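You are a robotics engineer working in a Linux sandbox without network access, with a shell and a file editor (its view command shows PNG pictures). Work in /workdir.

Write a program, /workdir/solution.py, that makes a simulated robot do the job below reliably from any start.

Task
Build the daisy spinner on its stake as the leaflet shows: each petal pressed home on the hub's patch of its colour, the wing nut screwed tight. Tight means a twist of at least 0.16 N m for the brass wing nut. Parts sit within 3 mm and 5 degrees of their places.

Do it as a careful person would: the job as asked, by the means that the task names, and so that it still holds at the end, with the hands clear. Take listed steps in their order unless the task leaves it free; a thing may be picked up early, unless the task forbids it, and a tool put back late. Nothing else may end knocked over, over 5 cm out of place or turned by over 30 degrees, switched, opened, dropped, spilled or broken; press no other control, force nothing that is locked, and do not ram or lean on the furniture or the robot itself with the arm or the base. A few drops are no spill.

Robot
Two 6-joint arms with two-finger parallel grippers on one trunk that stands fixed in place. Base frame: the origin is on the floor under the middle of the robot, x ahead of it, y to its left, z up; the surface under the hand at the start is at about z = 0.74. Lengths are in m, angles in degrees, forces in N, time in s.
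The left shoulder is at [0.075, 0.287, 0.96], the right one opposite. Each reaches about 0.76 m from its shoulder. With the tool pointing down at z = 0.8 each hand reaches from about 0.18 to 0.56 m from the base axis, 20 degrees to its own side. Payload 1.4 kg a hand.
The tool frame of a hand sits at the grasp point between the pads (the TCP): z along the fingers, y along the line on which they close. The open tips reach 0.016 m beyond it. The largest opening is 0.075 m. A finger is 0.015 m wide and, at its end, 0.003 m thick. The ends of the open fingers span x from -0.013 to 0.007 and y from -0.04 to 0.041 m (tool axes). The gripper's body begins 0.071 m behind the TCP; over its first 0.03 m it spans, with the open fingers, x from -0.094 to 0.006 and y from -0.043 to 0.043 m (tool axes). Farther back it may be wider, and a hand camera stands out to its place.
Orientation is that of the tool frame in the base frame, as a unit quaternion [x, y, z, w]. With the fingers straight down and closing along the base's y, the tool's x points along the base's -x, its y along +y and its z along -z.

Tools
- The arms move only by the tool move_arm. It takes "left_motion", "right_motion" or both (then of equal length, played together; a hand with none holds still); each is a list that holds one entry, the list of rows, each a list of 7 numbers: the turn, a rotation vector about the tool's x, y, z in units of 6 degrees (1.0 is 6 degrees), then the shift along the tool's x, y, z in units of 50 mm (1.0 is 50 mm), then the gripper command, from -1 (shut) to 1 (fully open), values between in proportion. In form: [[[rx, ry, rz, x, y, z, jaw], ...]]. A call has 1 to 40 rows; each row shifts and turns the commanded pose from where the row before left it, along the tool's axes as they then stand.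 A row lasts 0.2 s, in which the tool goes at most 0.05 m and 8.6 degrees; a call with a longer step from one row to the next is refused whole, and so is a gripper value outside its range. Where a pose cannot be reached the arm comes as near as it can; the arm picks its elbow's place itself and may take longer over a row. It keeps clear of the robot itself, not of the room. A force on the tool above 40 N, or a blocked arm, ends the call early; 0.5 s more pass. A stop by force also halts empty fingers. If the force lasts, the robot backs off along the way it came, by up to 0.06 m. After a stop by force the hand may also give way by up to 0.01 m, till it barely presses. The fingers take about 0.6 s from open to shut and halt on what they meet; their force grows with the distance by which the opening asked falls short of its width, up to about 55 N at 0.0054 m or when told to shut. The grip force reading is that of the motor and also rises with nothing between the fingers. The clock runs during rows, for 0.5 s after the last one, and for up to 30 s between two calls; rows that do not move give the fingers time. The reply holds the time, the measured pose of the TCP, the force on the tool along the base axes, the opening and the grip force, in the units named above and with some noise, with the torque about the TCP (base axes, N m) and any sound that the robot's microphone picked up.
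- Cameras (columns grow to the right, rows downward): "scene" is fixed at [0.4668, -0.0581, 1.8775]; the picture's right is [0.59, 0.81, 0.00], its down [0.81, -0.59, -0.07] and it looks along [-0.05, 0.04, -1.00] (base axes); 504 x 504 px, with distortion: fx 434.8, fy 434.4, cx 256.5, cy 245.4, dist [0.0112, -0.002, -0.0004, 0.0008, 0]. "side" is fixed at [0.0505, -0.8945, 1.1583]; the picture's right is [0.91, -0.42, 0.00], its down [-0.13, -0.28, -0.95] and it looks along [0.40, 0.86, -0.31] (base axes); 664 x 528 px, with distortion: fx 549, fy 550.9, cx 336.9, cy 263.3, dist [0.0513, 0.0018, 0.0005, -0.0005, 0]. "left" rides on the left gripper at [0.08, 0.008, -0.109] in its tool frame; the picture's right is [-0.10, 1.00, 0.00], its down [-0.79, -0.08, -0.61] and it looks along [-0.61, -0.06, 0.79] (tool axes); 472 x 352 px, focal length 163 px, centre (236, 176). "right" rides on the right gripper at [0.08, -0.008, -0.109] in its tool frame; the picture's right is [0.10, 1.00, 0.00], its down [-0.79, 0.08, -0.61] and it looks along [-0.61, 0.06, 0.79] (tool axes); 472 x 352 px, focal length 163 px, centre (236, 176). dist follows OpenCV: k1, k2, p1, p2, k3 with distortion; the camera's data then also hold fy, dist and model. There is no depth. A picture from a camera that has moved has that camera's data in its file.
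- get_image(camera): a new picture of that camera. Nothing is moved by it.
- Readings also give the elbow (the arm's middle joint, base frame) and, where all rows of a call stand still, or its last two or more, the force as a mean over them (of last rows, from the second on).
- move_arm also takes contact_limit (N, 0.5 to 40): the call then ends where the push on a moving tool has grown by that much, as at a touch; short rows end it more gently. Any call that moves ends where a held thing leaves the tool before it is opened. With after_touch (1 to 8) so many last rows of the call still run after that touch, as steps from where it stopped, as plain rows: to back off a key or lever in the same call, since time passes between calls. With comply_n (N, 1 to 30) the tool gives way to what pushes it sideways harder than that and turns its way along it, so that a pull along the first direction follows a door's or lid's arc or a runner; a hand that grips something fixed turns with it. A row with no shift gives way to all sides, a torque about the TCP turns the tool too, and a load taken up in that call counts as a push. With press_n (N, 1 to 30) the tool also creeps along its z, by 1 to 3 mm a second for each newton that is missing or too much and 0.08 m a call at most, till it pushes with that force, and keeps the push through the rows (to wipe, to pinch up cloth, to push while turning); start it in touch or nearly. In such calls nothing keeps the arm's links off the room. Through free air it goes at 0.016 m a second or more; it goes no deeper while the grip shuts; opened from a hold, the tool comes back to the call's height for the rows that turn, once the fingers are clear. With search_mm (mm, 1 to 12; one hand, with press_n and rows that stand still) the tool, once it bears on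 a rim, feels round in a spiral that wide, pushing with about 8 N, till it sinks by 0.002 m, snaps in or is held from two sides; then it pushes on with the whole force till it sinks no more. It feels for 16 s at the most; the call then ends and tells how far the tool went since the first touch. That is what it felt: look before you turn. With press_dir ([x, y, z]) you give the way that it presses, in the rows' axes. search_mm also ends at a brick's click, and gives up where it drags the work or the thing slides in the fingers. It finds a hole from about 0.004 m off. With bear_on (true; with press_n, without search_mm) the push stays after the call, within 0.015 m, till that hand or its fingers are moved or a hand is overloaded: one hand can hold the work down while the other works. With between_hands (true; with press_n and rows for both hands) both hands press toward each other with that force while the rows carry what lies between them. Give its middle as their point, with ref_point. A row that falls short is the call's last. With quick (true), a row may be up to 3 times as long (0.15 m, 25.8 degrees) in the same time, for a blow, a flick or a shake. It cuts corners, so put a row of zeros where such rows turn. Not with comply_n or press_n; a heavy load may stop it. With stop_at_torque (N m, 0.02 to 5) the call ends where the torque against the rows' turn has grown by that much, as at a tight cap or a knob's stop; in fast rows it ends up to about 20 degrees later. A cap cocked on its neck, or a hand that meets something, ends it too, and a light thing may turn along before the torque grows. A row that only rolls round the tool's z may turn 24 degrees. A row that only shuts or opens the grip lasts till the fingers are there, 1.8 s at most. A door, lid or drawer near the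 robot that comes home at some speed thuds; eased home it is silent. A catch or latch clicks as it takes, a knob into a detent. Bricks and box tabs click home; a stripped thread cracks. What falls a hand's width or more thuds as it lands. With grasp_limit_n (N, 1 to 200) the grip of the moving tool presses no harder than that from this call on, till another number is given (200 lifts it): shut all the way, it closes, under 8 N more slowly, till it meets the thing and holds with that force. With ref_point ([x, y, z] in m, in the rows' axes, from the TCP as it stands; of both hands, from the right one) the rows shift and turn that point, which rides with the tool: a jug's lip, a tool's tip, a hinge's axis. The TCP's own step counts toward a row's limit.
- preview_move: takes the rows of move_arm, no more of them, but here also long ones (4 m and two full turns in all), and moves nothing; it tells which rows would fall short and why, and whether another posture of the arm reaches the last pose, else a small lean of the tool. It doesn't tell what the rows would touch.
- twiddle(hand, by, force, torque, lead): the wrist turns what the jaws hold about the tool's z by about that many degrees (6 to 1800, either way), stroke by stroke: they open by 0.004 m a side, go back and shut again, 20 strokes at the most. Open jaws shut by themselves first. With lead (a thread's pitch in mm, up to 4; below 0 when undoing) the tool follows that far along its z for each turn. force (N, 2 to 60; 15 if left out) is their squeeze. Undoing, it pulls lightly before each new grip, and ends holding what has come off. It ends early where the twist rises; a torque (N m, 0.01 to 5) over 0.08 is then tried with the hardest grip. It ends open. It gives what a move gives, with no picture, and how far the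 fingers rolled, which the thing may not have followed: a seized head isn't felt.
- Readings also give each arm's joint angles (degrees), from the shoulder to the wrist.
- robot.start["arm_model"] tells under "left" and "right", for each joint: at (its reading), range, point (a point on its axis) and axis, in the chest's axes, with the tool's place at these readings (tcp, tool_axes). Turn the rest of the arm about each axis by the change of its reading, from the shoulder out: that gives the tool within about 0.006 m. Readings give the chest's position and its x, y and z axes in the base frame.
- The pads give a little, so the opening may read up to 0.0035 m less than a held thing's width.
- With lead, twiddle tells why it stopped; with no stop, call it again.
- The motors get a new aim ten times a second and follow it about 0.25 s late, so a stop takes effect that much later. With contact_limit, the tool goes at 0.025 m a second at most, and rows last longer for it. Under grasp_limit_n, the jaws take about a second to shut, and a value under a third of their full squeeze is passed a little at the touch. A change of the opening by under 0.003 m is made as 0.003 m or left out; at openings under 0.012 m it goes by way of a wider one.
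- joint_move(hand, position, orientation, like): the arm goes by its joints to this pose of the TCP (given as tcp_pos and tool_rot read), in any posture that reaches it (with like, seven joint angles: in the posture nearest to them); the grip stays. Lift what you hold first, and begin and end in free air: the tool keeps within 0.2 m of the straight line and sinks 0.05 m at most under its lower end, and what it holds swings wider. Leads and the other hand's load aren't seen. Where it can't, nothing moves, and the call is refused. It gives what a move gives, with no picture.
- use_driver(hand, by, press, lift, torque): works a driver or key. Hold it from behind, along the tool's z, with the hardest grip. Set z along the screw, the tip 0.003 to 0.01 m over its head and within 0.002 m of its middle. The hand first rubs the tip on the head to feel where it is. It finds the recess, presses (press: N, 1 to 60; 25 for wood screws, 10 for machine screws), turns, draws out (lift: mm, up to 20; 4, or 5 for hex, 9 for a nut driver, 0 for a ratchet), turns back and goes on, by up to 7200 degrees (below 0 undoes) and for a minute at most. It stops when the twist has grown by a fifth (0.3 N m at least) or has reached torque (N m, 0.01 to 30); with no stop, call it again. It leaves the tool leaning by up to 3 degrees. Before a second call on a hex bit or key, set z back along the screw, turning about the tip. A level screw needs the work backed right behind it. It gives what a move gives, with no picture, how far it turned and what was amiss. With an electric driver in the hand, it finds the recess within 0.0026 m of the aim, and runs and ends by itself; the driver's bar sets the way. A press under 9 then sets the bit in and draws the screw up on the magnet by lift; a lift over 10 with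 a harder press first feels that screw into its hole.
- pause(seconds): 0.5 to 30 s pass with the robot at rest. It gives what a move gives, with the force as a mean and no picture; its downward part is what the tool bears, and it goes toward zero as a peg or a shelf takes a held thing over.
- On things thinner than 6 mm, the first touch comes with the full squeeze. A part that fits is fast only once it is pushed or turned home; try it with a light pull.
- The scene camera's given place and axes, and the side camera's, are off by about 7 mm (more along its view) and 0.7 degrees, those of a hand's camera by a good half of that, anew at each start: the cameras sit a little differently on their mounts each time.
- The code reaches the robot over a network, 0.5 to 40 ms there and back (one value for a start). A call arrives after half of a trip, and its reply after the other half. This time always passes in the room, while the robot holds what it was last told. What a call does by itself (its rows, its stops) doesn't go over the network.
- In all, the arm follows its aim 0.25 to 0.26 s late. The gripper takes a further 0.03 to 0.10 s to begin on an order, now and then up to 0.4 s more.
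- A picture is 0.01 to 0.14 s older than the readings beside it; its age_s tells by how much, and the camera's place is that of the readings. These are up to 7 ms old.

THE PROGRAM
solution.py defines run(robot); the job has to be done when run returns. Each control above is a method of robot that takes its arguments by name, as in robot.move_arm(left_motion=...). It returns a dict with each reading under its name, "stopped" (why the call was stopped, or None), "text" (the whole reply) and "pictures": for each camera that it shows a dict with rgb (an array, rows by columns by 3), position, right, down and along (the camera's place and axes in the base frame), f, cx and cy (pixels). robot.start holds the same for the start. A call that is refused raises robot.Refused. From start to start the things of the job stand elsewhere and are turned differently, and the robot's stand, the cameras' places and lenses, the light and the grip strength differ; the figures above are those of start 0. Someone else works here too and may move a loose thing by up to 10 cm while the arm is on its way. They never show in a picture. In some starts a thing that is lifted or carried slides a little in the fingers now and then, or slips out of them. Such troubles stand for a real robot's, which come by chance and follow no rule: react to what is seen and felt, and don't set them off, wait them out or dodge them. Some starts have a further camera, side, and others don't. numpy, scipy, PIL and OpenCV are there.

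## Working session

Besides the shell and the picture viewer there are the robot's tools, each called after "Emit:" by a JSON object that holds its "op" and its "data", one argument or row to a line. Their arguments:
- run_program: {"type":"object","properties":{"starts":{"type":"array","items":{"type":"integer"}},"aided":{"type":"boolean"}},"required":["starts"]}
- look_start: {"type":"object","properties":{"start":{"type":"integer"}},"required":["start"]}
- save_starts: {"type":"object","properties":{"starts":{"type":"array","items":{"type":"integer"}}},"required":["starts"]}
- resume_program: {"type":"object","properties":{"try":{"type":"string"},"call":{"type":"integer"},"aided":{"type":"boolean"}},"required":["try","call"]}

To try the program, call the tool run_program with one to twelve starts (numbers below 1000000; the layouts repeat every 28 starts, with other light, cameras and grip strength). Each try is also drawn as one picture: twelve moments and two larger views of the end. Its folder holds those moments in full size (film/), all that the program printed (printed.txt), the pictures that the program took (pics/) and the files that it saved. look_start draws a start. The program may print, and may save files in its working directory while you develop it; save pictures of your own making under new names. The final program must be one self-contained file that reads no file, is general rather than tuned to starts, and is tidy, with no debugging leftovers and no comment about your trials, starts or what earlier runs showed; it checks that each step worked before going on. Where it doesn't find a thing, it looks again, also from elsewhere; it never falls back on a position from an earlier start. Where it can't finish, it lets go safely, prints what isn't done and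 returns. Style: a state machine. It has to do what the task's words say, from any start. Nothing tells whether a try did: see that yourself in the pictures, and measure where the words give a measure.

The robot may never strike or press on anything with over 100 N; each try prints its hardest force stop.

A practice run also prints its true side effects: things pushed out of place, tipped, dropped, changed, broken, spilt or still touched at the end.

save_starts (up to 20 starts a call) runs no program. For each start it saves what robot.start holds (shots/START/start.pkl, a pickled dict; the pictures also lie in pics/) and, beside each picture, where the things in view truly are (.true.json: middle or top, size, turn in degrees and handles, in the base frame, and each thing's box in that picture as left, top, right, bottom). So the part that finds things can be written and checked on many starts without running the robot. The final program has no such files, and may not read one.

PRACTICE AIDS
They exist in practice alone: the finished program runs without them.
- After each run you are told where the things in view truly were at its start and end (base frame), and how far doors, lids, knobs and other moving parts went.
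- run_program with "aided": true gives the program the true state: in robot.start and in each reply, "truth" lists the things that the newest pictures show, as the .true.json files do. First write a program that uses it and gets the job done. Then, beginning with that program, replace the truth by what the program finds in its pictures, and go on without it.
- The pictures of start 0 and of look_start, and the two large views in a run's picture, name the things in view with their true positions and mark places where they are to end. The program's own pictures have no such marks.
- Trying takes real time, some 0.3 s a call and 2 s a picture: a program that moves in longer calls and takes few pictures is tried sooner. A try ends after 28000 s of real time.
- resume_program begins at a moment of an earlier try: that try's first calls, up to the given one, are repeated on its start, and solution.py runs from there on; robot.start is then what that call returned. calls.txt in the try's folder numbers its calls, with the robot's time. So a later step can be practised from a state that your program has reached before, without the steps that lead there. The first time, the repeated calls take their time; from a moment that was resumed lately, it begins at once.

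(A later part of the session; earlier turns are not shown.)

```bash
cd /workdir && wc -l src/*.py && ls runs | tail -15
```

```text
   101 src/a_geom.py
    75 src/b_kin.py
   129 src/c_shape.py
   129 src/d_things.py
   256 src/e_vision.py
   227 src/f_arm.py
   614 src/g_plan.py
   251 src/h_scene.py
   136 src/i_body.py
   123 src/j_spinner.py
   179 src/k_hands.py
   298 src/l_build.py
   352 src/m_job.py
  2870 total
066_start14
066_start4
066_start6
066_start8
067_start201
068_start200
068_start210
068_start211
068_start212
068_start213
068_start214
068_start215
068_start216
068_start217
068_start218
```

```bash
cd /workdir && cat dev/lg.sh && cat runs/068_start213/printed.txt | tail -40 && wc -l runs/068_start213/log.txt
```

```text
#!/bin/bash
# lg.sh run from to [grep -v pattern]: log lines between two call numbers
awk -v a=$2 -v b=$3 '{ if (match($0,/^== [0-9]+/)) n=substr($0,4,RLENGTH-3)+0; else if (match($0,/\[[0-9]+\]/)) n=substr($0,RSTART+1,RLENGTH-2)+0; if (n>=a && n<=b) print }' /workdir/runs/$1/log.txt | grep -v "${4:-^\$}" | sed 's/  */ /g; s/\[ /[/g' | cut -c1-${W:-170}
[663] take: the nut is not where it was
[690] build_on_axle: the centre was not seen where it should be
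[799] run_nut: the nut was not seen on the axle
[815] tighten: the nut was not seen on the axle
[823] run_nut: the nut was not seen on the axle
[829] run_nut: the nut was not seen on the axle
[925] slide: the nut is not where it was
[1041] not done: not built in are nut
y -1/2/0/0 o -1/-2/0/0 r -0/-1/-1/-1 p -0/0/0/-1 b -1/-4/-2/-3 g 0/0/1/0 nutz -82
cpu 189 mem 345
900 runs/068_start213/log.txt
```

```bash
cd /workdir && W=190 dev/lg.sh 068_start213 590 800 "x^"
```

```text
 [594] update centre -> 0.9488 [-1.9 0. 0. 548.3 269.2 740. ]
 [594] update second rack -> 0.9146 [86.5 0. 0. 486. 376.9 740. ]
== 594 t677 cpu65 decide centre left
 [594] best_take [-1.9 0. 0. 548.3 269.2 740. ] False -> (0.6425,left,G(p24 [1. -0. 5.] o70),[-1.9 0. 0. 548.3 269.2 740. ]) 
== 594 t677 cpu65 take centre left
 [597] sight centre [-1.9 0. 0. 548.3 269.2 740. ] -> [-1.8 -0.5 -0.9 548.3 268.3 741.2] 
 [599] sight centre [-1.8 -0.5 -0.9 548.3 268.3 741.2] -> [-2. -0.8 -0.9 548.4 268.1 741.2] 
 [600] down miss [0.1 -0.5 1.7] F[0. 0. 0.]
 [601] sight centre [-2. -0.8 -0.9 548.4 268.1 741.2] -> [-1.6 -1.1 -0.9 548.3 268.1 741.4] 
 [602] grip 0 30 -> None w54.7
 [604] check_hold -> 0.7781 chg [-1.1 -1.2 0.1 0.3 -0.2 1.1] plan [-1.1 -1.2 0.1 -0.1 -0. -0.4] w54.7
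== 604 t685 cpu66 carry centre left
 [604] best_put left G(p23 [1. -0. 5.] o70) False -> ([-0.6 0. 0. 573.2 86.3 801.7],None) 
== 604 t685 cpu66 build_on_axle centre left
 [607] check_hold -> 0.7211 chg [-0.6 -0.1 0.1 -0.1 -0. 0.2] plan [-1.6 -1.3 0.2 -0.2 -0. -0.2] w54.7
 [610] check_hold -> 0.7212 chg [0.2 -0.1 -0.1 -0.2 0.2 0.2] plan [-1.4 -1.4 0.1 -0.4 0.2 0. ] w54.7
 [610] track -> 0.6798 [0.2 0.6 0.5 573.1 84.7 776.8]
 [616] settle x4 miss [0.2 0.1 0. ] F[-2. 0. -0.]
 [617] down miss [-0.7 -0.1 -0. ] F[0. 0. 1.]
 [617] hop 0.094 0.077 -> 0.07699 
 [618] down miss [-0.6 -0.8 -2.2] F[0. -0. -1.]
 [622] settle x4 miss [-0.6 1.3 -4.2] F[1. 0. -1.]
 [623] down miss [-1.1 0.2 3.5] F[-0. 0. 0.]
 [623] hop 0.08 0.064 -> 0.0675 
 [624] down miss [-0.6 0. 3.3] F[-1. 0. 2.]
[624] the centre is on
 [625] grip 0.062 -> None w61.4
 [627] track -> 0.8069 [0.3 -0.7 -0.9 573. 84.3 778.4]
== 627 t709 cpu67 choose centre left
== 627 t709 cpu67 study nut left
 [633] update nut -> 0.863 [-97.6 0.9 90. 330.9 4.3 748.4]
== 633 t715 cpu67 decide nut left
 [633] best_take [-97.6 0.9 90. 330.9 4.3 748.4] False -> (13.61,right,G(p-0 [-0. -6. 17.] o58),[-97.6 -0. 90. 330.9 4.3 748.4]) 
== 633 t715 cpu76 take nut left
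 [638] sight nut [-97.6 0.9 90. 330.9 4.3 748.4] -> [-96.8 0.1 89.6 333.5 -0.9 748.4] 
 [640] sight nut [-96.8 0.1 89.6 333.5 -0.9 748.4] -> [-97.3 0.4 89.6 333.5 -1.5 747.7] 
 [641] down miss [0.7 -0.8 4.8] F[-2. -1. 6.]
 [642] sight nut [-97.3 0.4 89.6 333.5 -1.5 747.7] -> [-97.5 0.8 90.1 333.5 -1.9 747.9] 
 [643] grip 0 20 -> None w45.1
 [645] check_hold -> 0.7523 chg [0.1 0.8 0.7 -0.3 -0.3 0. ] plan [0.1 0.8 0.7 -0.3 -1.1 0.6] w44.8
== 645 t744 cpu77 carry nut right
 [645] best_put right G(p-1 [0. -5. 16.] o58) False -> ([150. 0. 27. 417. -37. 743.8],[150. 0. 0. 417. -37. 740.]) 
 [648] check_hold -> 0.7012 chg [0.2 0.2 0. 0.1 -0.1 0.2] plan [0.3 1.1 0.7 -0.2 -1.2 0.8] w44.8
 [648] bare -> True 
 [650] down miss [2.4 2.5 4. ] F[0. -0. 0.]
 [651] grip 0.0537 -> None w53.8
== 652 t764 cpu86 choose nut right
== 652 t764 cpu86 study nut right
 [658] update nut -> 0.8973 [144.5 0. 0. 415.7 -40.3 740. ]
 [658] update first rack -> 0.6644 [-92.9 0. 0. 536.7 -154.9 740. ]
== 658 t771 cpu87 decide nut right
 [658] best_take [144.5 0. 0. 415.7 -40.3 740. ] False -> (1.258,left,G(p-24 [-1. 0. 5.] o31),[144.5 0. 0. 415.7 -40.3 740. ]) 
== 658 t771 cpu87 take nut right
[663] take: the nut is not where it was
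== 663 t783 cpu88 recover nut left
== 663 t783 cpu88 calibrate nut left
== 663 t783 cpu88 search nut left
 [666] update first rack -> 0.8923 [-92.3 0. 0. 537.8 -154.5 740. ]
 [666] update second rack -> 0.8798 [86.7 0. 0. 483.2 377.9 740. ]
 [666] update nut -> 0.7178 [-20.5 15.7 7.9 484.3 -5.4 740. ]
== 666 t789 cpu88 choose nut None
== 666 t789 cpu88 study nut None
 [672] update nut -> 0.8542 [154.4 0. 0. 484.7 -6.8 740. ]
 [672] update first rack -> 0.7854 [-91.9 0. 0. 536.4 -154.1 740. ]
== 672 t801 cpu89 decide nut right
 [672] best_take [154.4 0. 0. 484.7 -6.8 740. ] False -> (6.5,left,G(p-36 [-1. 0. 6.] o31),[154.4 0. 0. 484.7 -6.8 740. ]) 
== 672 t801 cpu89 take nut right
 [677] sight nut [154.4 0. 0. 484.7 -6.8 740. ] -> [157.3 -3.9 -1.5 483.4 -5. 741.6] 
 [679] sight nut [157.3 -3.9 -1.5 483.4 -5. 741.6] -> [155.8 0.8 -0.3 485.6 -6.4 739.8] 
 [680] down miss [0.9 1.7 0.3] F[-1. 1. 1.]
 [681] sight nut [155.8 0.8 -0.3 485.6 -6.4 739.8] -> [155.9 0.8 0.1 484.3 -5.8 740.5] 
 [682] grip 0 30 -> None w16.0
 [684] check_hold -> 0.6395 chg [-0.5 0.2 0. 0. -0. -0.3] plan [-0.5 0.2 0. 1.6 -0. 0. ] w16.0
== 684 t819 cpu90 carry nut left
 [684] best_put left G(p-36 [-2. -0. 6.] o31) False -> ([179.4 0. 0. 572.6 84.8 826.1],None) 
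== 684 t819 cpu90 build_on_axle nut left
 ! [686] None pop ['heard: pop']
 [687] check_hold -> 0.588 chg [0.2 -7.6 -3.7 0.8 -0.3 -0.3] plan [-0.3 -7.4 -3.6 2.3 -0.3 -0.3] w16.0
 [690] check_hold -> 0.6003 chg [6.5 -42.7 -1.2 9.1 0.3 -3.1] plan [5. -50.3 -4.2 11.7 -0.6 -2.2] w15.4
[690] build_on_axle: the centre was not seen where it should be
== 690 t825 cpu91 recover nut left
== 691 t828 cpu91 carry nut aside left
 [691] best_put left G(p-36 [-1. 0. 6.] o31) True -> ([-120. 0. 0. 361. 251. 740.],[-120. 0. 0. 361. 251. 740.]) 
 [694] check_hold -> 0.5187 chg [3.8 19.8 5.2 2.4 -0.2 -4.7] plan [3.8 19.8 5.2 2.4 -0.2 -4.7] w15.4
== 694 t841 cpu101 carry nut aside left
 [694] best_put left G(p-16 [-6. 1. 9.] o31) True -> ([-120. 0. 0. 361. 251. 740.],[-120. 0. 0. 361. 251. 740.]) 
 [697] check_hold -> 0.552 chg [0.2 0.1 0.4 0.2 0.1 0.2] plan [4.1 19.9 5.6 2.6 -0.1 -4.5] w15.4
 [697] bare -> True 
 [699] down miss [2.7 0.3 17.7] F[-2. 1. 15.]
 [700] grip 0.025 -> None w25.3
== 701 t858 cpu110 choose nut aside left
== 701 t858 cpu110 study nut left
 [707] update nut -> 0.8668 [-104.8 -15. 90. 333.3 249.3 748.4]
== 707 t865 cpu111 decide nut left
 [707] best_take [-104.8 -15. 90. 333.3 249.3 748.4] False -> (18.63,left,G(p-0 [-0. -6. 17.] o58),[-104.8 -0. 90. 333.3 249.3 748.4]) 
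 [707] best_slide [-104.8 -15. 90. 333.3 249.3 748.4] -> (4.5,left,.,[0. 0. 0. 5.2 -19.3 0. ],None) 
 [707] best_take [-104.8 -15. 90. 338.5 230. 748.4] False -> (18.63,left,G(p-0 [-0. -6. 17.] o58),[-104.8 -0. 90. 338.5 230. 748.4]) 
== 707 t865 cpu119 take nut left
 [710] sight nut [-104.8 -15. 90. 333.3 249.3 748.4] -> [-104.1 -14.7 89.7 333.4 250.9 748.4] 
 [712] sight nut [-104.1 -14.7 89.7 333.4 250.9 748.4] -> [-103.5 -14.4 89. 333.5 250.7 747.8] 
 [713] down miss [-0.9 -0.5 5.4] F[1. 0. 7.]
 [714] sight nut [-103.5 -14.4 89. 333.5 250.7 747.8] -> [-103.5 -15. 89.6 333.1 250.5 748.9] 
 [715] grip 0 20 -> None w44.2
 [717] check_hold -> 0.628 chg [-0.3 4.3 0.9 -0.5 -0.5 -0.5] plan [-0.3 4.3 0.9 -0.5 -0.7 -1. ] w44.2
== 717 t884 cpu119 carry nut left
 [717] best_put left G(p-2 [-1. -6. 18.] o58) False -> ([150. 0. 90. 341. 143. 748.4],[150. 0. 90. 341. 143. 748.4]) 
 [720] check_hold -> 0.6804 chg [-0. -0.1 1.3 0.1 -0.2 -0. ] plan [-0.2 4.2 2.2 -0.3 -0.9 -1. ] w44.2
 [720] bare -> True 
 [722] down miss [-1.8 1.2 3.3] F[-2. -1. 4.]
 [723] grip 0.0537 -> None w54.1
== 724 t901 cpu125 choose nut left
== 724 t901 cpu125 study nut left
 [730] update nut -> 0.8416 [145.5 -14.5 90. 338.8 143.1 748.4]
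== 730 t905 cpu125 decide nut left
 [730] best_take [145.5 -14.5 90. 338.8 143.1 748.4] False -> (10.12,left,G(p-0 [-0. -5. 15.] o58),[145.5 0. 90. 338.8 143.1 748.4]) 
== 730 t905 cpu133 take nut left
 [733] sight nut [145.5 -14.5 90. 338.8 143.1 748.4] -> [145.6 -15.7 89.1 337.8 142.4 746.8] 
 [735] sight nut [145.6 -15.7 89.1 337.8 142.4 746.8] -> [145.3 -15.4 88.3 337.8 142.4 746.4] 
 [736] down miss [0. 0.9 7.8] F[0. 3. 6.]
 [737] sight nut [145.3 -15.4 88.3 337.8 142.4 746.4] -> [144.9 -16.7 89.5 338. 142. 748. ] 
 [738] grip 0 20 -> None w44.2
 [740] check_hold -> 0.8062 chg [-2. 1.9 1.3 -1.1 -0.6 -0.5] plan [-2. 1.9 1.3 -1.1 -3. -1.6] w44.2
== 740 t924 cpu133 carry nut left
 [740] best_put left G(p-0 [1. -2. 17.] o58) False -> ([30. 0. 10. 433. 267. 741.5],[30. 0. 0. 433. 267. 740.]) 
 [743] check_hold -> 0.5914 chg [0.1 -0.3 0.2 0.1 -0. -0.2] plan [-1.9 1.6 1.5 -1. -3. -1.7] w43.8
 [743] bare -> True 
 [745] down miss [-1.4 -3.2 4.2] F[-1. 0. 4.]
 [746] grip 0.0537 -> None w53.8
== 747 t941 cpu140 choose nut left
== 747 t941 cpu140 study nut left
 [753] update nut -> 0.8665 [44.3 0. 0. 428.4 270.7 740. ]
 [753] update second rack -> 0.9076 [86.4 0. 0. 485.8 378.8 740. ]
== 753 t947 cpu140 decide nut left
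 [753] best_take [44.3 0. 0. 428.4 270.7 740. ] False -> (3.229,left,G(p24 [1. 0. 5.] o31),[44.3 0. 0. 428.4 270.7 740. ]) 
== 753 t947 cpu140 take nut left
 [756] sight nut [44.3 0. 0. 428.4 270.7 740. ] -> [45.1 2.8 -0.5 429.7 271.5 740.6] 
 [758] sight nut [45.1 2.8 -0.5 429.7 271.5 740.6] -> [45.1 2.4 -0.2 430.1 272. 739.8] 
 [759] down miss [1.1 -0.8 0.7] F[-0. -0. 0.]
 [760] sight nut [45.1 2.4 -0.2 430.1 272. 739.8] -> [45.1 0.3 0.7 430.2 272.2 739.5] 
 [761] grip 0 30 -> None w16.0
 [763] check_hold -> 0.6268 chg [0.9 0.2 -0. -0.1 0.2 0.6] plan [0.9 0.2 -0. -0.3 0.2 -0.4] w16.0
== 763 t957 cpu140 carry nut left
 [763] best_put left G(p24 [1. -0. 6.] o31) False -> ([-30.6 0. 0. 572.6 84.8 826.1],None) 
== 763 t957 cpu140 build_on_axle nut left
 [766] check_hold -> 0.692 chg [0.2 -1.2 -0.8 0.1 -0. 0. ] plan [1.1 -1. -0.8 -0.2 0.2 -0.4] w16.0
 [769] check_hold -> 0.6693 chg [0.2 1.1 0.2 -0.2 0.1 0.2] plan [1.3 0.1 -0.6 -0.4 0.2 -0.2] w16.0
 [769] track -> 0.6838 [15.6 1.4 -7.8 574.4 85.6 781.3]
 [775] settle x4 miss [-3.1 0.2 -2.6] F[-2. 0. -1.]
 [776] down miss [1.9 -0.9 7.4] F[0. -0. -0.]
 [776] hop 0.094 0.0797 (0,5.5) -> 0.08711 
 [777] down miss [-2.5 2.9 -4.9] F[0. 0. -1.]
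 [781] settle x4 miss [-0.9 1. -3.2] F[0. -0. 1.]
 [782] down miss [0.9 -0.6 4.8] F[1. 1. 4.]
 [782] hop 0.094 0.0797 -> 0.08453 
 [783] down miss [-2.3 -0.2 -0.4] F[-1. 1. -1.]
 [787] settle x4 miss [1. 0.3 1.1] F[1. -1. 0.]
 [788] down miss [1. -0.5 4.6] F[-0. 0. 3.]
 [788] hop 0.094 0.0797 -> 0.08429 
 [789] down miss [1.7 -0.8 3.5] F[3. -2. -0.]
 [793] settle x4 miss [-0.9 0.8 -2.5] F[2. -0. -1.]
 [794] down miss [1.6 -0.3 4.3] F[0. 0. 4.]
 [794] hop 0.094 0.0797 -> 0.08395 
[794] the nut is on
 [795] grip 0.025 -> None w25.0
== 796 t992 cpu141 choose nut left
== 796 t992 cpu141 run_nut nut left
 [799] track True -> 0.6373 [15.4 2.2 -2.3 573.5 82.5 778.9]
[799] run_nut: the nut was not seen on the axle
== 799 t996 cpu142 recover nut left
== 799 t996 cpu142 calibrate nut left
== 799 t996 cpu142 search nut left
```

```bash
cd /workdir && cat src/l_build.py
```

```text
# ---------------------------------------------------- building the spinner

PUSH_RADIUS = 0.035
# A leaning hand drifts ahead as it sinks, so the aims over the pegs lie a little behind (mm along and across the hand).
PEG_TRIES = 2 * [(0.5, 0), (1.2, 0), (0.4, 0.9), (0.4, -0.9), (-0.5, 0)] + [(1.8, 1), (1.8, -1)]
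# The twist read at the wrist, friction included, at which the nut is surely tight.
TIGHT_TWIST = 0.45


class Builder(Hands):
    """What the working hand does at the spinner."""

    def __init__(self, robot, scene, spinner):
        super().__init__(robot, scene)
        self.spinner = spinner
        self.nut_level, self.nut_pitch, self.nut_missed = None, None, 0

    def sight_spinner(self, over, distances):
        """Measures the spinner and the held part from both sides of a pose over it, at the first distance (mm) in reach."""
        pictures = []
        for side in (-1, 1):
            for across in distances:
                if self.arm.reaches(beside(over, 0, side * across), 3):
                    self.go(beside(over, 0, side * across))
                    pictures.append(self.arm.look())
                    self.check_square(pictures[-1])
                    pictures[-1].blockers.append((SHAPES[self.part], inv(self.arm.mount) @ self.held))
                    break
        if not pictures:
            raise Setback('the spinner cannot be looked at')
        self.spinner.track(pictures)

    # hub, centre and nut

    def over_axle(self, R):
        """Brings the held part over the axle, once both have been measured."""
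        over = pose(R, self.spinner.axle(AXLE_END + 0.022)) @ inv(self.held)
        self.sight_spinner(over, SHAPES[self.part].radius / MM + np.array([28, 8]))
        self.go(over)

    def hop(self, R, top, bottom, offset):
        """Aims the held part at the axle from one height and lowers it toward another. Returns the height reached."""
        start = beside(pose(R, self.spinner.axle(top)) @ inv(self.held), *offset)
        if self.held_at()[2, 3] < self.spinner.axle(top)[2] - 0.002:
            self.arm.move(shift(z=self.spinner.axle(top)[2] - self.held_at()[2, 3]) @ self.arm.pose, 0.03, free=False)
        self.arm.settle(start)
        self.arm.move(shift(z=bottom - top) @ start, 0.02, free=False)
        return self.held_at()[2, 3] - self.spinner.axle(0)[2]

    def thread_on(self, R):
        """Slips the hub or the centre down the axle."""
        self.over_axle(R)
        entry = next((offset for offset in 1.8 * TRIES[:9]
                      if self.hop(R, AXLE_END + 0.005, SHOULDER + 0.001, offset) < AXLE_END - 0.0055), None)
        if entry is None or all(self.hop(R, SHOULDER + 0.004, SHOULDER - 0.012, entry + offset) > SHOULDER - 0.005
                                for offset in TRIES[:9]):
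            raise Setback(f'the {self.part} did not go down the axle')
        seat = pose(R, self.spinner.axle(LEVELS[self.part]))
        self.arm.move(beside(shift(z=-0.002) @ seat @ inv(self.held), *entry / 2), 0.03, free=False)
        if self.held_at()[2, 3] > seat[2, 3] + 0.006:
            raise Setback(f'the {self.part} jammed on the axle')
        return seat

    def start_nut(self, R):
        """Sets the nut on the thread, where it sinks lower than when it stands on the axle's end."""
        self.over_axle(R)
        self.nut_level, self.nut_missed = LEVELS['nut'], 0
        top, bottom = AXLE_END + 0.005, LEVELS['nut'] - 0.004
        on_the_end = self.hop(R, top, bottom, (0, 5.5))
        for offset in TRIES:
            if self.hop(R, top, bottom, offset) < on_the_end - 0.003:
                return pose(R, self.spinner.axle(LEVELS['nut']))
        raise Setback('the nut did not find the thread')

    # petals

    def pushing_strokes(self, arm, by, failed):
        """The fingertips' poses along an arc that turns the hub, from the gap between two patches that lies best."""
        hub, sense, options = self.scene.places['hub'], np.sign(by), []
        out, relief = outward(arm, hub[:3, 3]), Relief(self.scene.without(*self.spinner.built))
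        for colour, angle in PATCHES.items():
            pushed = heading(hub[:3, 0]) + angle * DEG
            aslant = pushed + by - out
            reach = (0.0069 if colour in self.spinner.built else 0.0025) + 0.0035 * abs(math.cos(aslant)) + 0.004 * abs(math.sin(aslant))
            first, last = pushed - sense * 30 * DEG, pushed + by - sense * reach / PUSH_RADIUS
            angles = np.linspace(first, last, 3 + int(abs(last - first) / (6 * DEG)))
            farthest = max(abs(wrap(angle - out - math.pi)) for angle in angles)
            for lean in (22, 32, 42):
                poses = np.array([tool_pose(out, lean * DEG, apply(pose(rot(Z * angle), hub[:3, 3]), (PUSH_RADIUS, 0, 0.015 + lean / 22e3)))
                                  for angle in (*angles, last - sense * 7 * DEG)])
                options.append((effort(arm, relief, poses, (0,)).max() + repeats(arm, poses[0], failed) + 2 * farthest + lean / 40, poses))
        return min(options, key=lambda option: option[0])

    def look_at_spinner(self):
        """Looks at the spinner from over the side that faces the arm."""
        point = self.spinner.axle(LEVELS['centre'])
        for lean in (22, 32, 42, 12):
            T = pose(leaning(self.arm, point, lean, 0), point + 0.07 * Z - 0.03 * rot(Z * outward(self.arm, point))[:, 0])
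            if self.arm.reaches(T, 4):
                self.go(T)
                return self.spinner.track([self.arm.look()])
        raise Setback(f'the {self.arm.side} arm cannot look at the spinner')

    def turn_hub(self, by, failed):
        arm = self.arm
        cost, poses = self.pushing_strokes(arm, by, failed)
        if not np.isfinite(cost):
            raise Setback(f'the {arm.side} arm cannot turn the hub')
        self.go(shift(z=0.035) @ poses[0])
        arm.settle(shift(z=0.014) @ poses[0], 1.5 * MM)
        arm.move(poses[0], 0.03, free=False)
        if arm.pose[2, 3] > poses[0][2, 3] + 0.004:
            raise Setback('the fingertips did not get down between the patches')
        arm.follow([arm.solve(T) for T in poses[1:-1]], free=False)
        arm.move(poses[-1], 0.03, free=False)
        self.rise()
        self.spinner.put_hub(self.scene.places['hub'] @ turn(Z, by))
        self.spinner.track([arm.look()])

    def seat(self):
        return self.scene.places['hub'] @ mounting(self.part)

    def sight_seat(self):
        """Measures the held petal and the hub. Returns the petal's pose on its patch."""
        picture = self.arm.look()
        self.check_square(picture)
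        self.spinner.track([picture], self.carried(), anew=False)
        return self.seat()

    def seat_petal(self):
        """Brings the held petal's holes down over the pegs of its patch. Returns the pose that it was aimed at."""
        arm = self.arm
        self.sight_spinner(shift(z=HOVER) @ self.seat() @ inv(self.held), (60, 40, 0))
        seat = self.seat()
        self.go(shift(z=HOVER) @ seat @ inv(self.held))
        for offset in PEG_TRIES:
            for _ in range(3):
                aim = seat @ shift(z=0.012) @ inv(self.held)
                arm.move(aim, 0.04)
                seat = self.sight_seat()
                if gap(aim @ self.held, seat @ shift(z=0.012))[0] < 0.002:
                    break
            over = beside(seat @ shift(z=0.011) @ inv(self.held), *offset)
            arm.settle(over)
            snaps = arm.snaps
            arm.move(shift(z=-0.012) @ over, 0.012, free=False)
            if arm.snaps > snaps or (inv(seat) @ self.held_at())[2, 3] < 0.0045:
                return seat
        raise Setback(f'the {self.part} petal did not go over its pegs')

    def press_petal(self, seat, snaps):
        """Lines the petal up with its patch while it is loose on the pegs, and presses it till it snaps home."""
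        arm, held = self.arm, self.held

        def bear(force):
            lay = turn(Y, 2.5 * DEG) @ shift(z=-0.001) if force else shift(z=0.002)
            arm.push([seat @ lay @ inv(held)] * 3, -force * Z)

        for force in (0, 1.5):
            for attempt in range(4):
                if arm.snaps > snaps:
                    break
                if force or attempt:
                    bear(force)
                askew = twist(inv(self.sight_seat()) @ self.held_at())[2]
                if abs(askew) < 1.2 * DEG:
                    break
                seat = seat @ turn(Z, -0.8 * askew)
        for force in (7, 14, 21, 28):
            if arm.snaps == snaps:
                bear(force)
        arm.push([seat @ inv(held)] * 2, -1.5 * Z)

    # the nut on its thread

    def at_nut(self, yaw, pitch):
        """The tool's pose with the pads' middle on the nut's wings."""
        ahead = 0.015 * math.tan(pitch - 25 * DEG) * rot(Z * yaw)[:, 0]
        return tool_pose(yaw, pitch, self.spinner.axle(self.nut_level + 0.004) + ahead)

    def yaw_ranges(self, arm):
        """For each pitch of the hand, the widest range of yaws through which it can turn the nut."""
        yaws = outward(arm, self.spinner.axle(0)) + np.radians(np.arange(-120, 121, 4))
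        relief, ranges = Relief(self.scene.without('nut', 'stake', 'centre')), {}
        for pitch in np.radians([14, 20, 26, 32, 38, 44]):
            poses = np.array([self.at_nut(yaw, pitch) for yaw in yaws])
            runs = ndimage.label(arm.reaches(poses, 2.5) & (relief.lack(poses, (WIDEST,), (FAIR,))[:, 0] < 0))[0]
            if runs.any():
                widest = yaws[runs == np.bincount(runs[runs > 0]).argmax()]
                ranges[pitch] = widest.min(), widest.max()
        return ranges

    def wings(self):
        return heading(self.scene.places['nut'][:3, 0])

    def see_nut(self, anew=False):
        """Measures the centre and the turn of the nut on top of it."""
        picture, shape = self.arm.look(), SHAPES['nut']
        self.spinner.track([picture], [(shape, self.scene.places['nut'])], anew)
        options = []
        for yaw in (0, 30, -30, 60, -60, 90):
            T = pose(rot(Z * (self.wings() + yaw * DEG)), self.spinner.axle(self.nut_level))
            T = fit(shape, T, [picture], leeway(1, 12, 1.5, 1.5), (5, 4, *FINE))[0]
            options.append((likeness(shape, T, picture)[0], T))
            if options[-1][0] > WELL_SEEN:
                break
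        score, T = max(options, key=lambda option: option[0])
        self.nut_missed = self.nut_missed + 1 if score < 0.3 else 0
        if self.nut_missed:
            raise Setback('the nut was not seen on the axle')
        self.scene.places['nut'] = pose(rot(Z * heading(T[:3, 0])), self.spinner.axle(self.nut_level))
        return score

    def around_nut(self, yaw, pitch):
        """Brings the open fingers down around the nut, at the nearest yaw that allows it, and round to this yaw."""
        arm = self.arm
        if self.nut_pitch != pitch:
            self.leave_nut()
            entries = np.array([self.at_nut(yaw + aside * DEG, pitch) for aside in sorted(range(-120, 121, 4), key=abs)])
            entry = entries[(arm.reaches(entries, 2) & arm.reaches(shift(z=0.035) @ entries, 1)).argmax()]
            arm.opening = WIDEST
            self.go(shift(z=0.035) @ entry)
            self.see_nut(anew=True)
            arm.move(self.at_nut(heading(-entry[:3, 0]), pitch), 0.04)
            self.nut_pitch = pitch
        now = yaw + wrap(heading(-arm.pose[:3, 0]) - outward(arm, arm.pose[:3, 3])) - wrap(yaw - outward(arm, arm.pose[:3, 3]))
        arm.follow([arm.solve(self.at_nut(step, pitch)) for step in np.linspace(now, yaw, 2 + int(abs(yaw - now) / (8 * DEG)))[1:]])
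        self.see_nut()

    def leave_nut(self):
        if self.nut_pitch is not None:
            self.nut_pitch = None
            self.arm.grip(WIDEST)
            self.rise(0.04)

    def twist_nut(self, yaws, pitch, **options):
        """Turns the gripping hand through some yaws, bearing lightly toward the stake's place in its cradle."""
        home = np.clip((self.scene.places['cradle'][:3, 3] - self.spinner.axle(0)) * (0.3, 0.3, 0), -0.004, 0.004)
        way = [self.arm.solve(shift(*home - 0.0015 * Z) @ self.at_nut(yaw, pitch)) for yaw in yaws]
        self.arm.follow(way, free=False, **options)

    def release_nut(self, start):
        """Opens the fingers and notes how far the hand has turned since it gripped. Returns that angle."""
        turned = (start - heading(-self.arm.pose[:3, 0]) + 0.5) % (2 * math.pi) - 0.5
        self.scene.places['nut'] = self.scene.places['nut'] @ turn(Z, -turned)
        self.nut_level = max(NUT_HOME, self.nut_level - THREAD_PITCH * turned / (2 * math.pi))
        self.arm.grip(WIDEST)
        return turned

    def run_nut(self, pitch, low, high):
        """One clockwise stroke, with the nut held by its body or by its wings' tips. Returns whether it met resistance."""
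        def start():
            by_body = high - max(0, (high - self.wings() + 12 * DEG) % math.pi - 24 * DEG)
            by_tips = high - (high - self.wings() + 88 * DEG) % math.pi
            return max(by_body, by_tips - 10 * DEG) if by_body > by_tips - 10 * DEG else by_tips

        self.around_nut(start(), pitch)
        yaw = start()
        if abs(wrap(heading(-self.arm.pose[:3, 0]) - yaw)) > 15 * DEG:
            self.around_nut(yaw, pitch)
        self.arm.settle(self.at_nut(yaw, pitch), 1.5 * MM)
        self.arm.grip(0, 25)
        resisted = False
        try:
            self.twist_nut(np.linspace(yaw, low, 2 + int((yaw - low) / (6 * DEG)))[1:], pitch, stop_at_torque=0.12)
        except Setback:
            resisted = True
        self.release_nut(yaw)
        return resisted

    def tightening_grips(self, failed):
        """Costs, arms, pitches and yaws for grips that lie aslant on the wings, ahead of them in the sense of the thread."""
        options = []
        for arm in self.arms:
            for pitch, (low, high) in self.yaw_ranges(arm).items():
                for yaw in np.arange(low + 6 * DEG, high + 1e-6, 2 * DEG):
                    ahead = (self.wings() - yaw) % math.pi
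                    cost = abs(ahead / DEG - 58) + 0.3 * max(0, 30 - (yaw - low) / DEG) + 0.1 * pitch / DEG + 6 * (arm is not self.arm)
                    if 30 * DEG < ahead < 88 * DEG:
                        options.append((cost + 2 * repeats(arm, self.at_nut(yaw, pitch), failed), arm, pitch, yaw, low))
        return options

    def tighten_nut(self, pitch, yaw, low):
        """Squeezes the wings and turns on in small steps. Returns the greatest twist that the nut bore."""
        arm, wings = self.arm, self.wings()
        self.around_nut(yaw, pitch)
        yaw = max(low, yaw + np.clip(wrap(2 * (self.wings() - wings)) / 2, -15 * DEG, 4 * DEG))
        arm.settle(self.at_nut(yaw, pitch), 1.5 * MM)
        at_ease = arm.moment[2]
        arm.grip(0, 30 if (self.wings() - yaw) % math.pi < 66 * DEG else 50)
        twists = [arm.moment[2] - at_ease]
        for step in np.arange(yaw - 3 * DEG, max(low - 2 * DEG, yaw - 37 * DEG), -3 * DEG):
            if twists[-1] > TIGHT_TWIST:
                break
            self.twist_nut([step] * 2, pitch)
            twists.append(arm.moment[2] - at_ease)
        self.release_nut(yaw)
        return max(twists)
```

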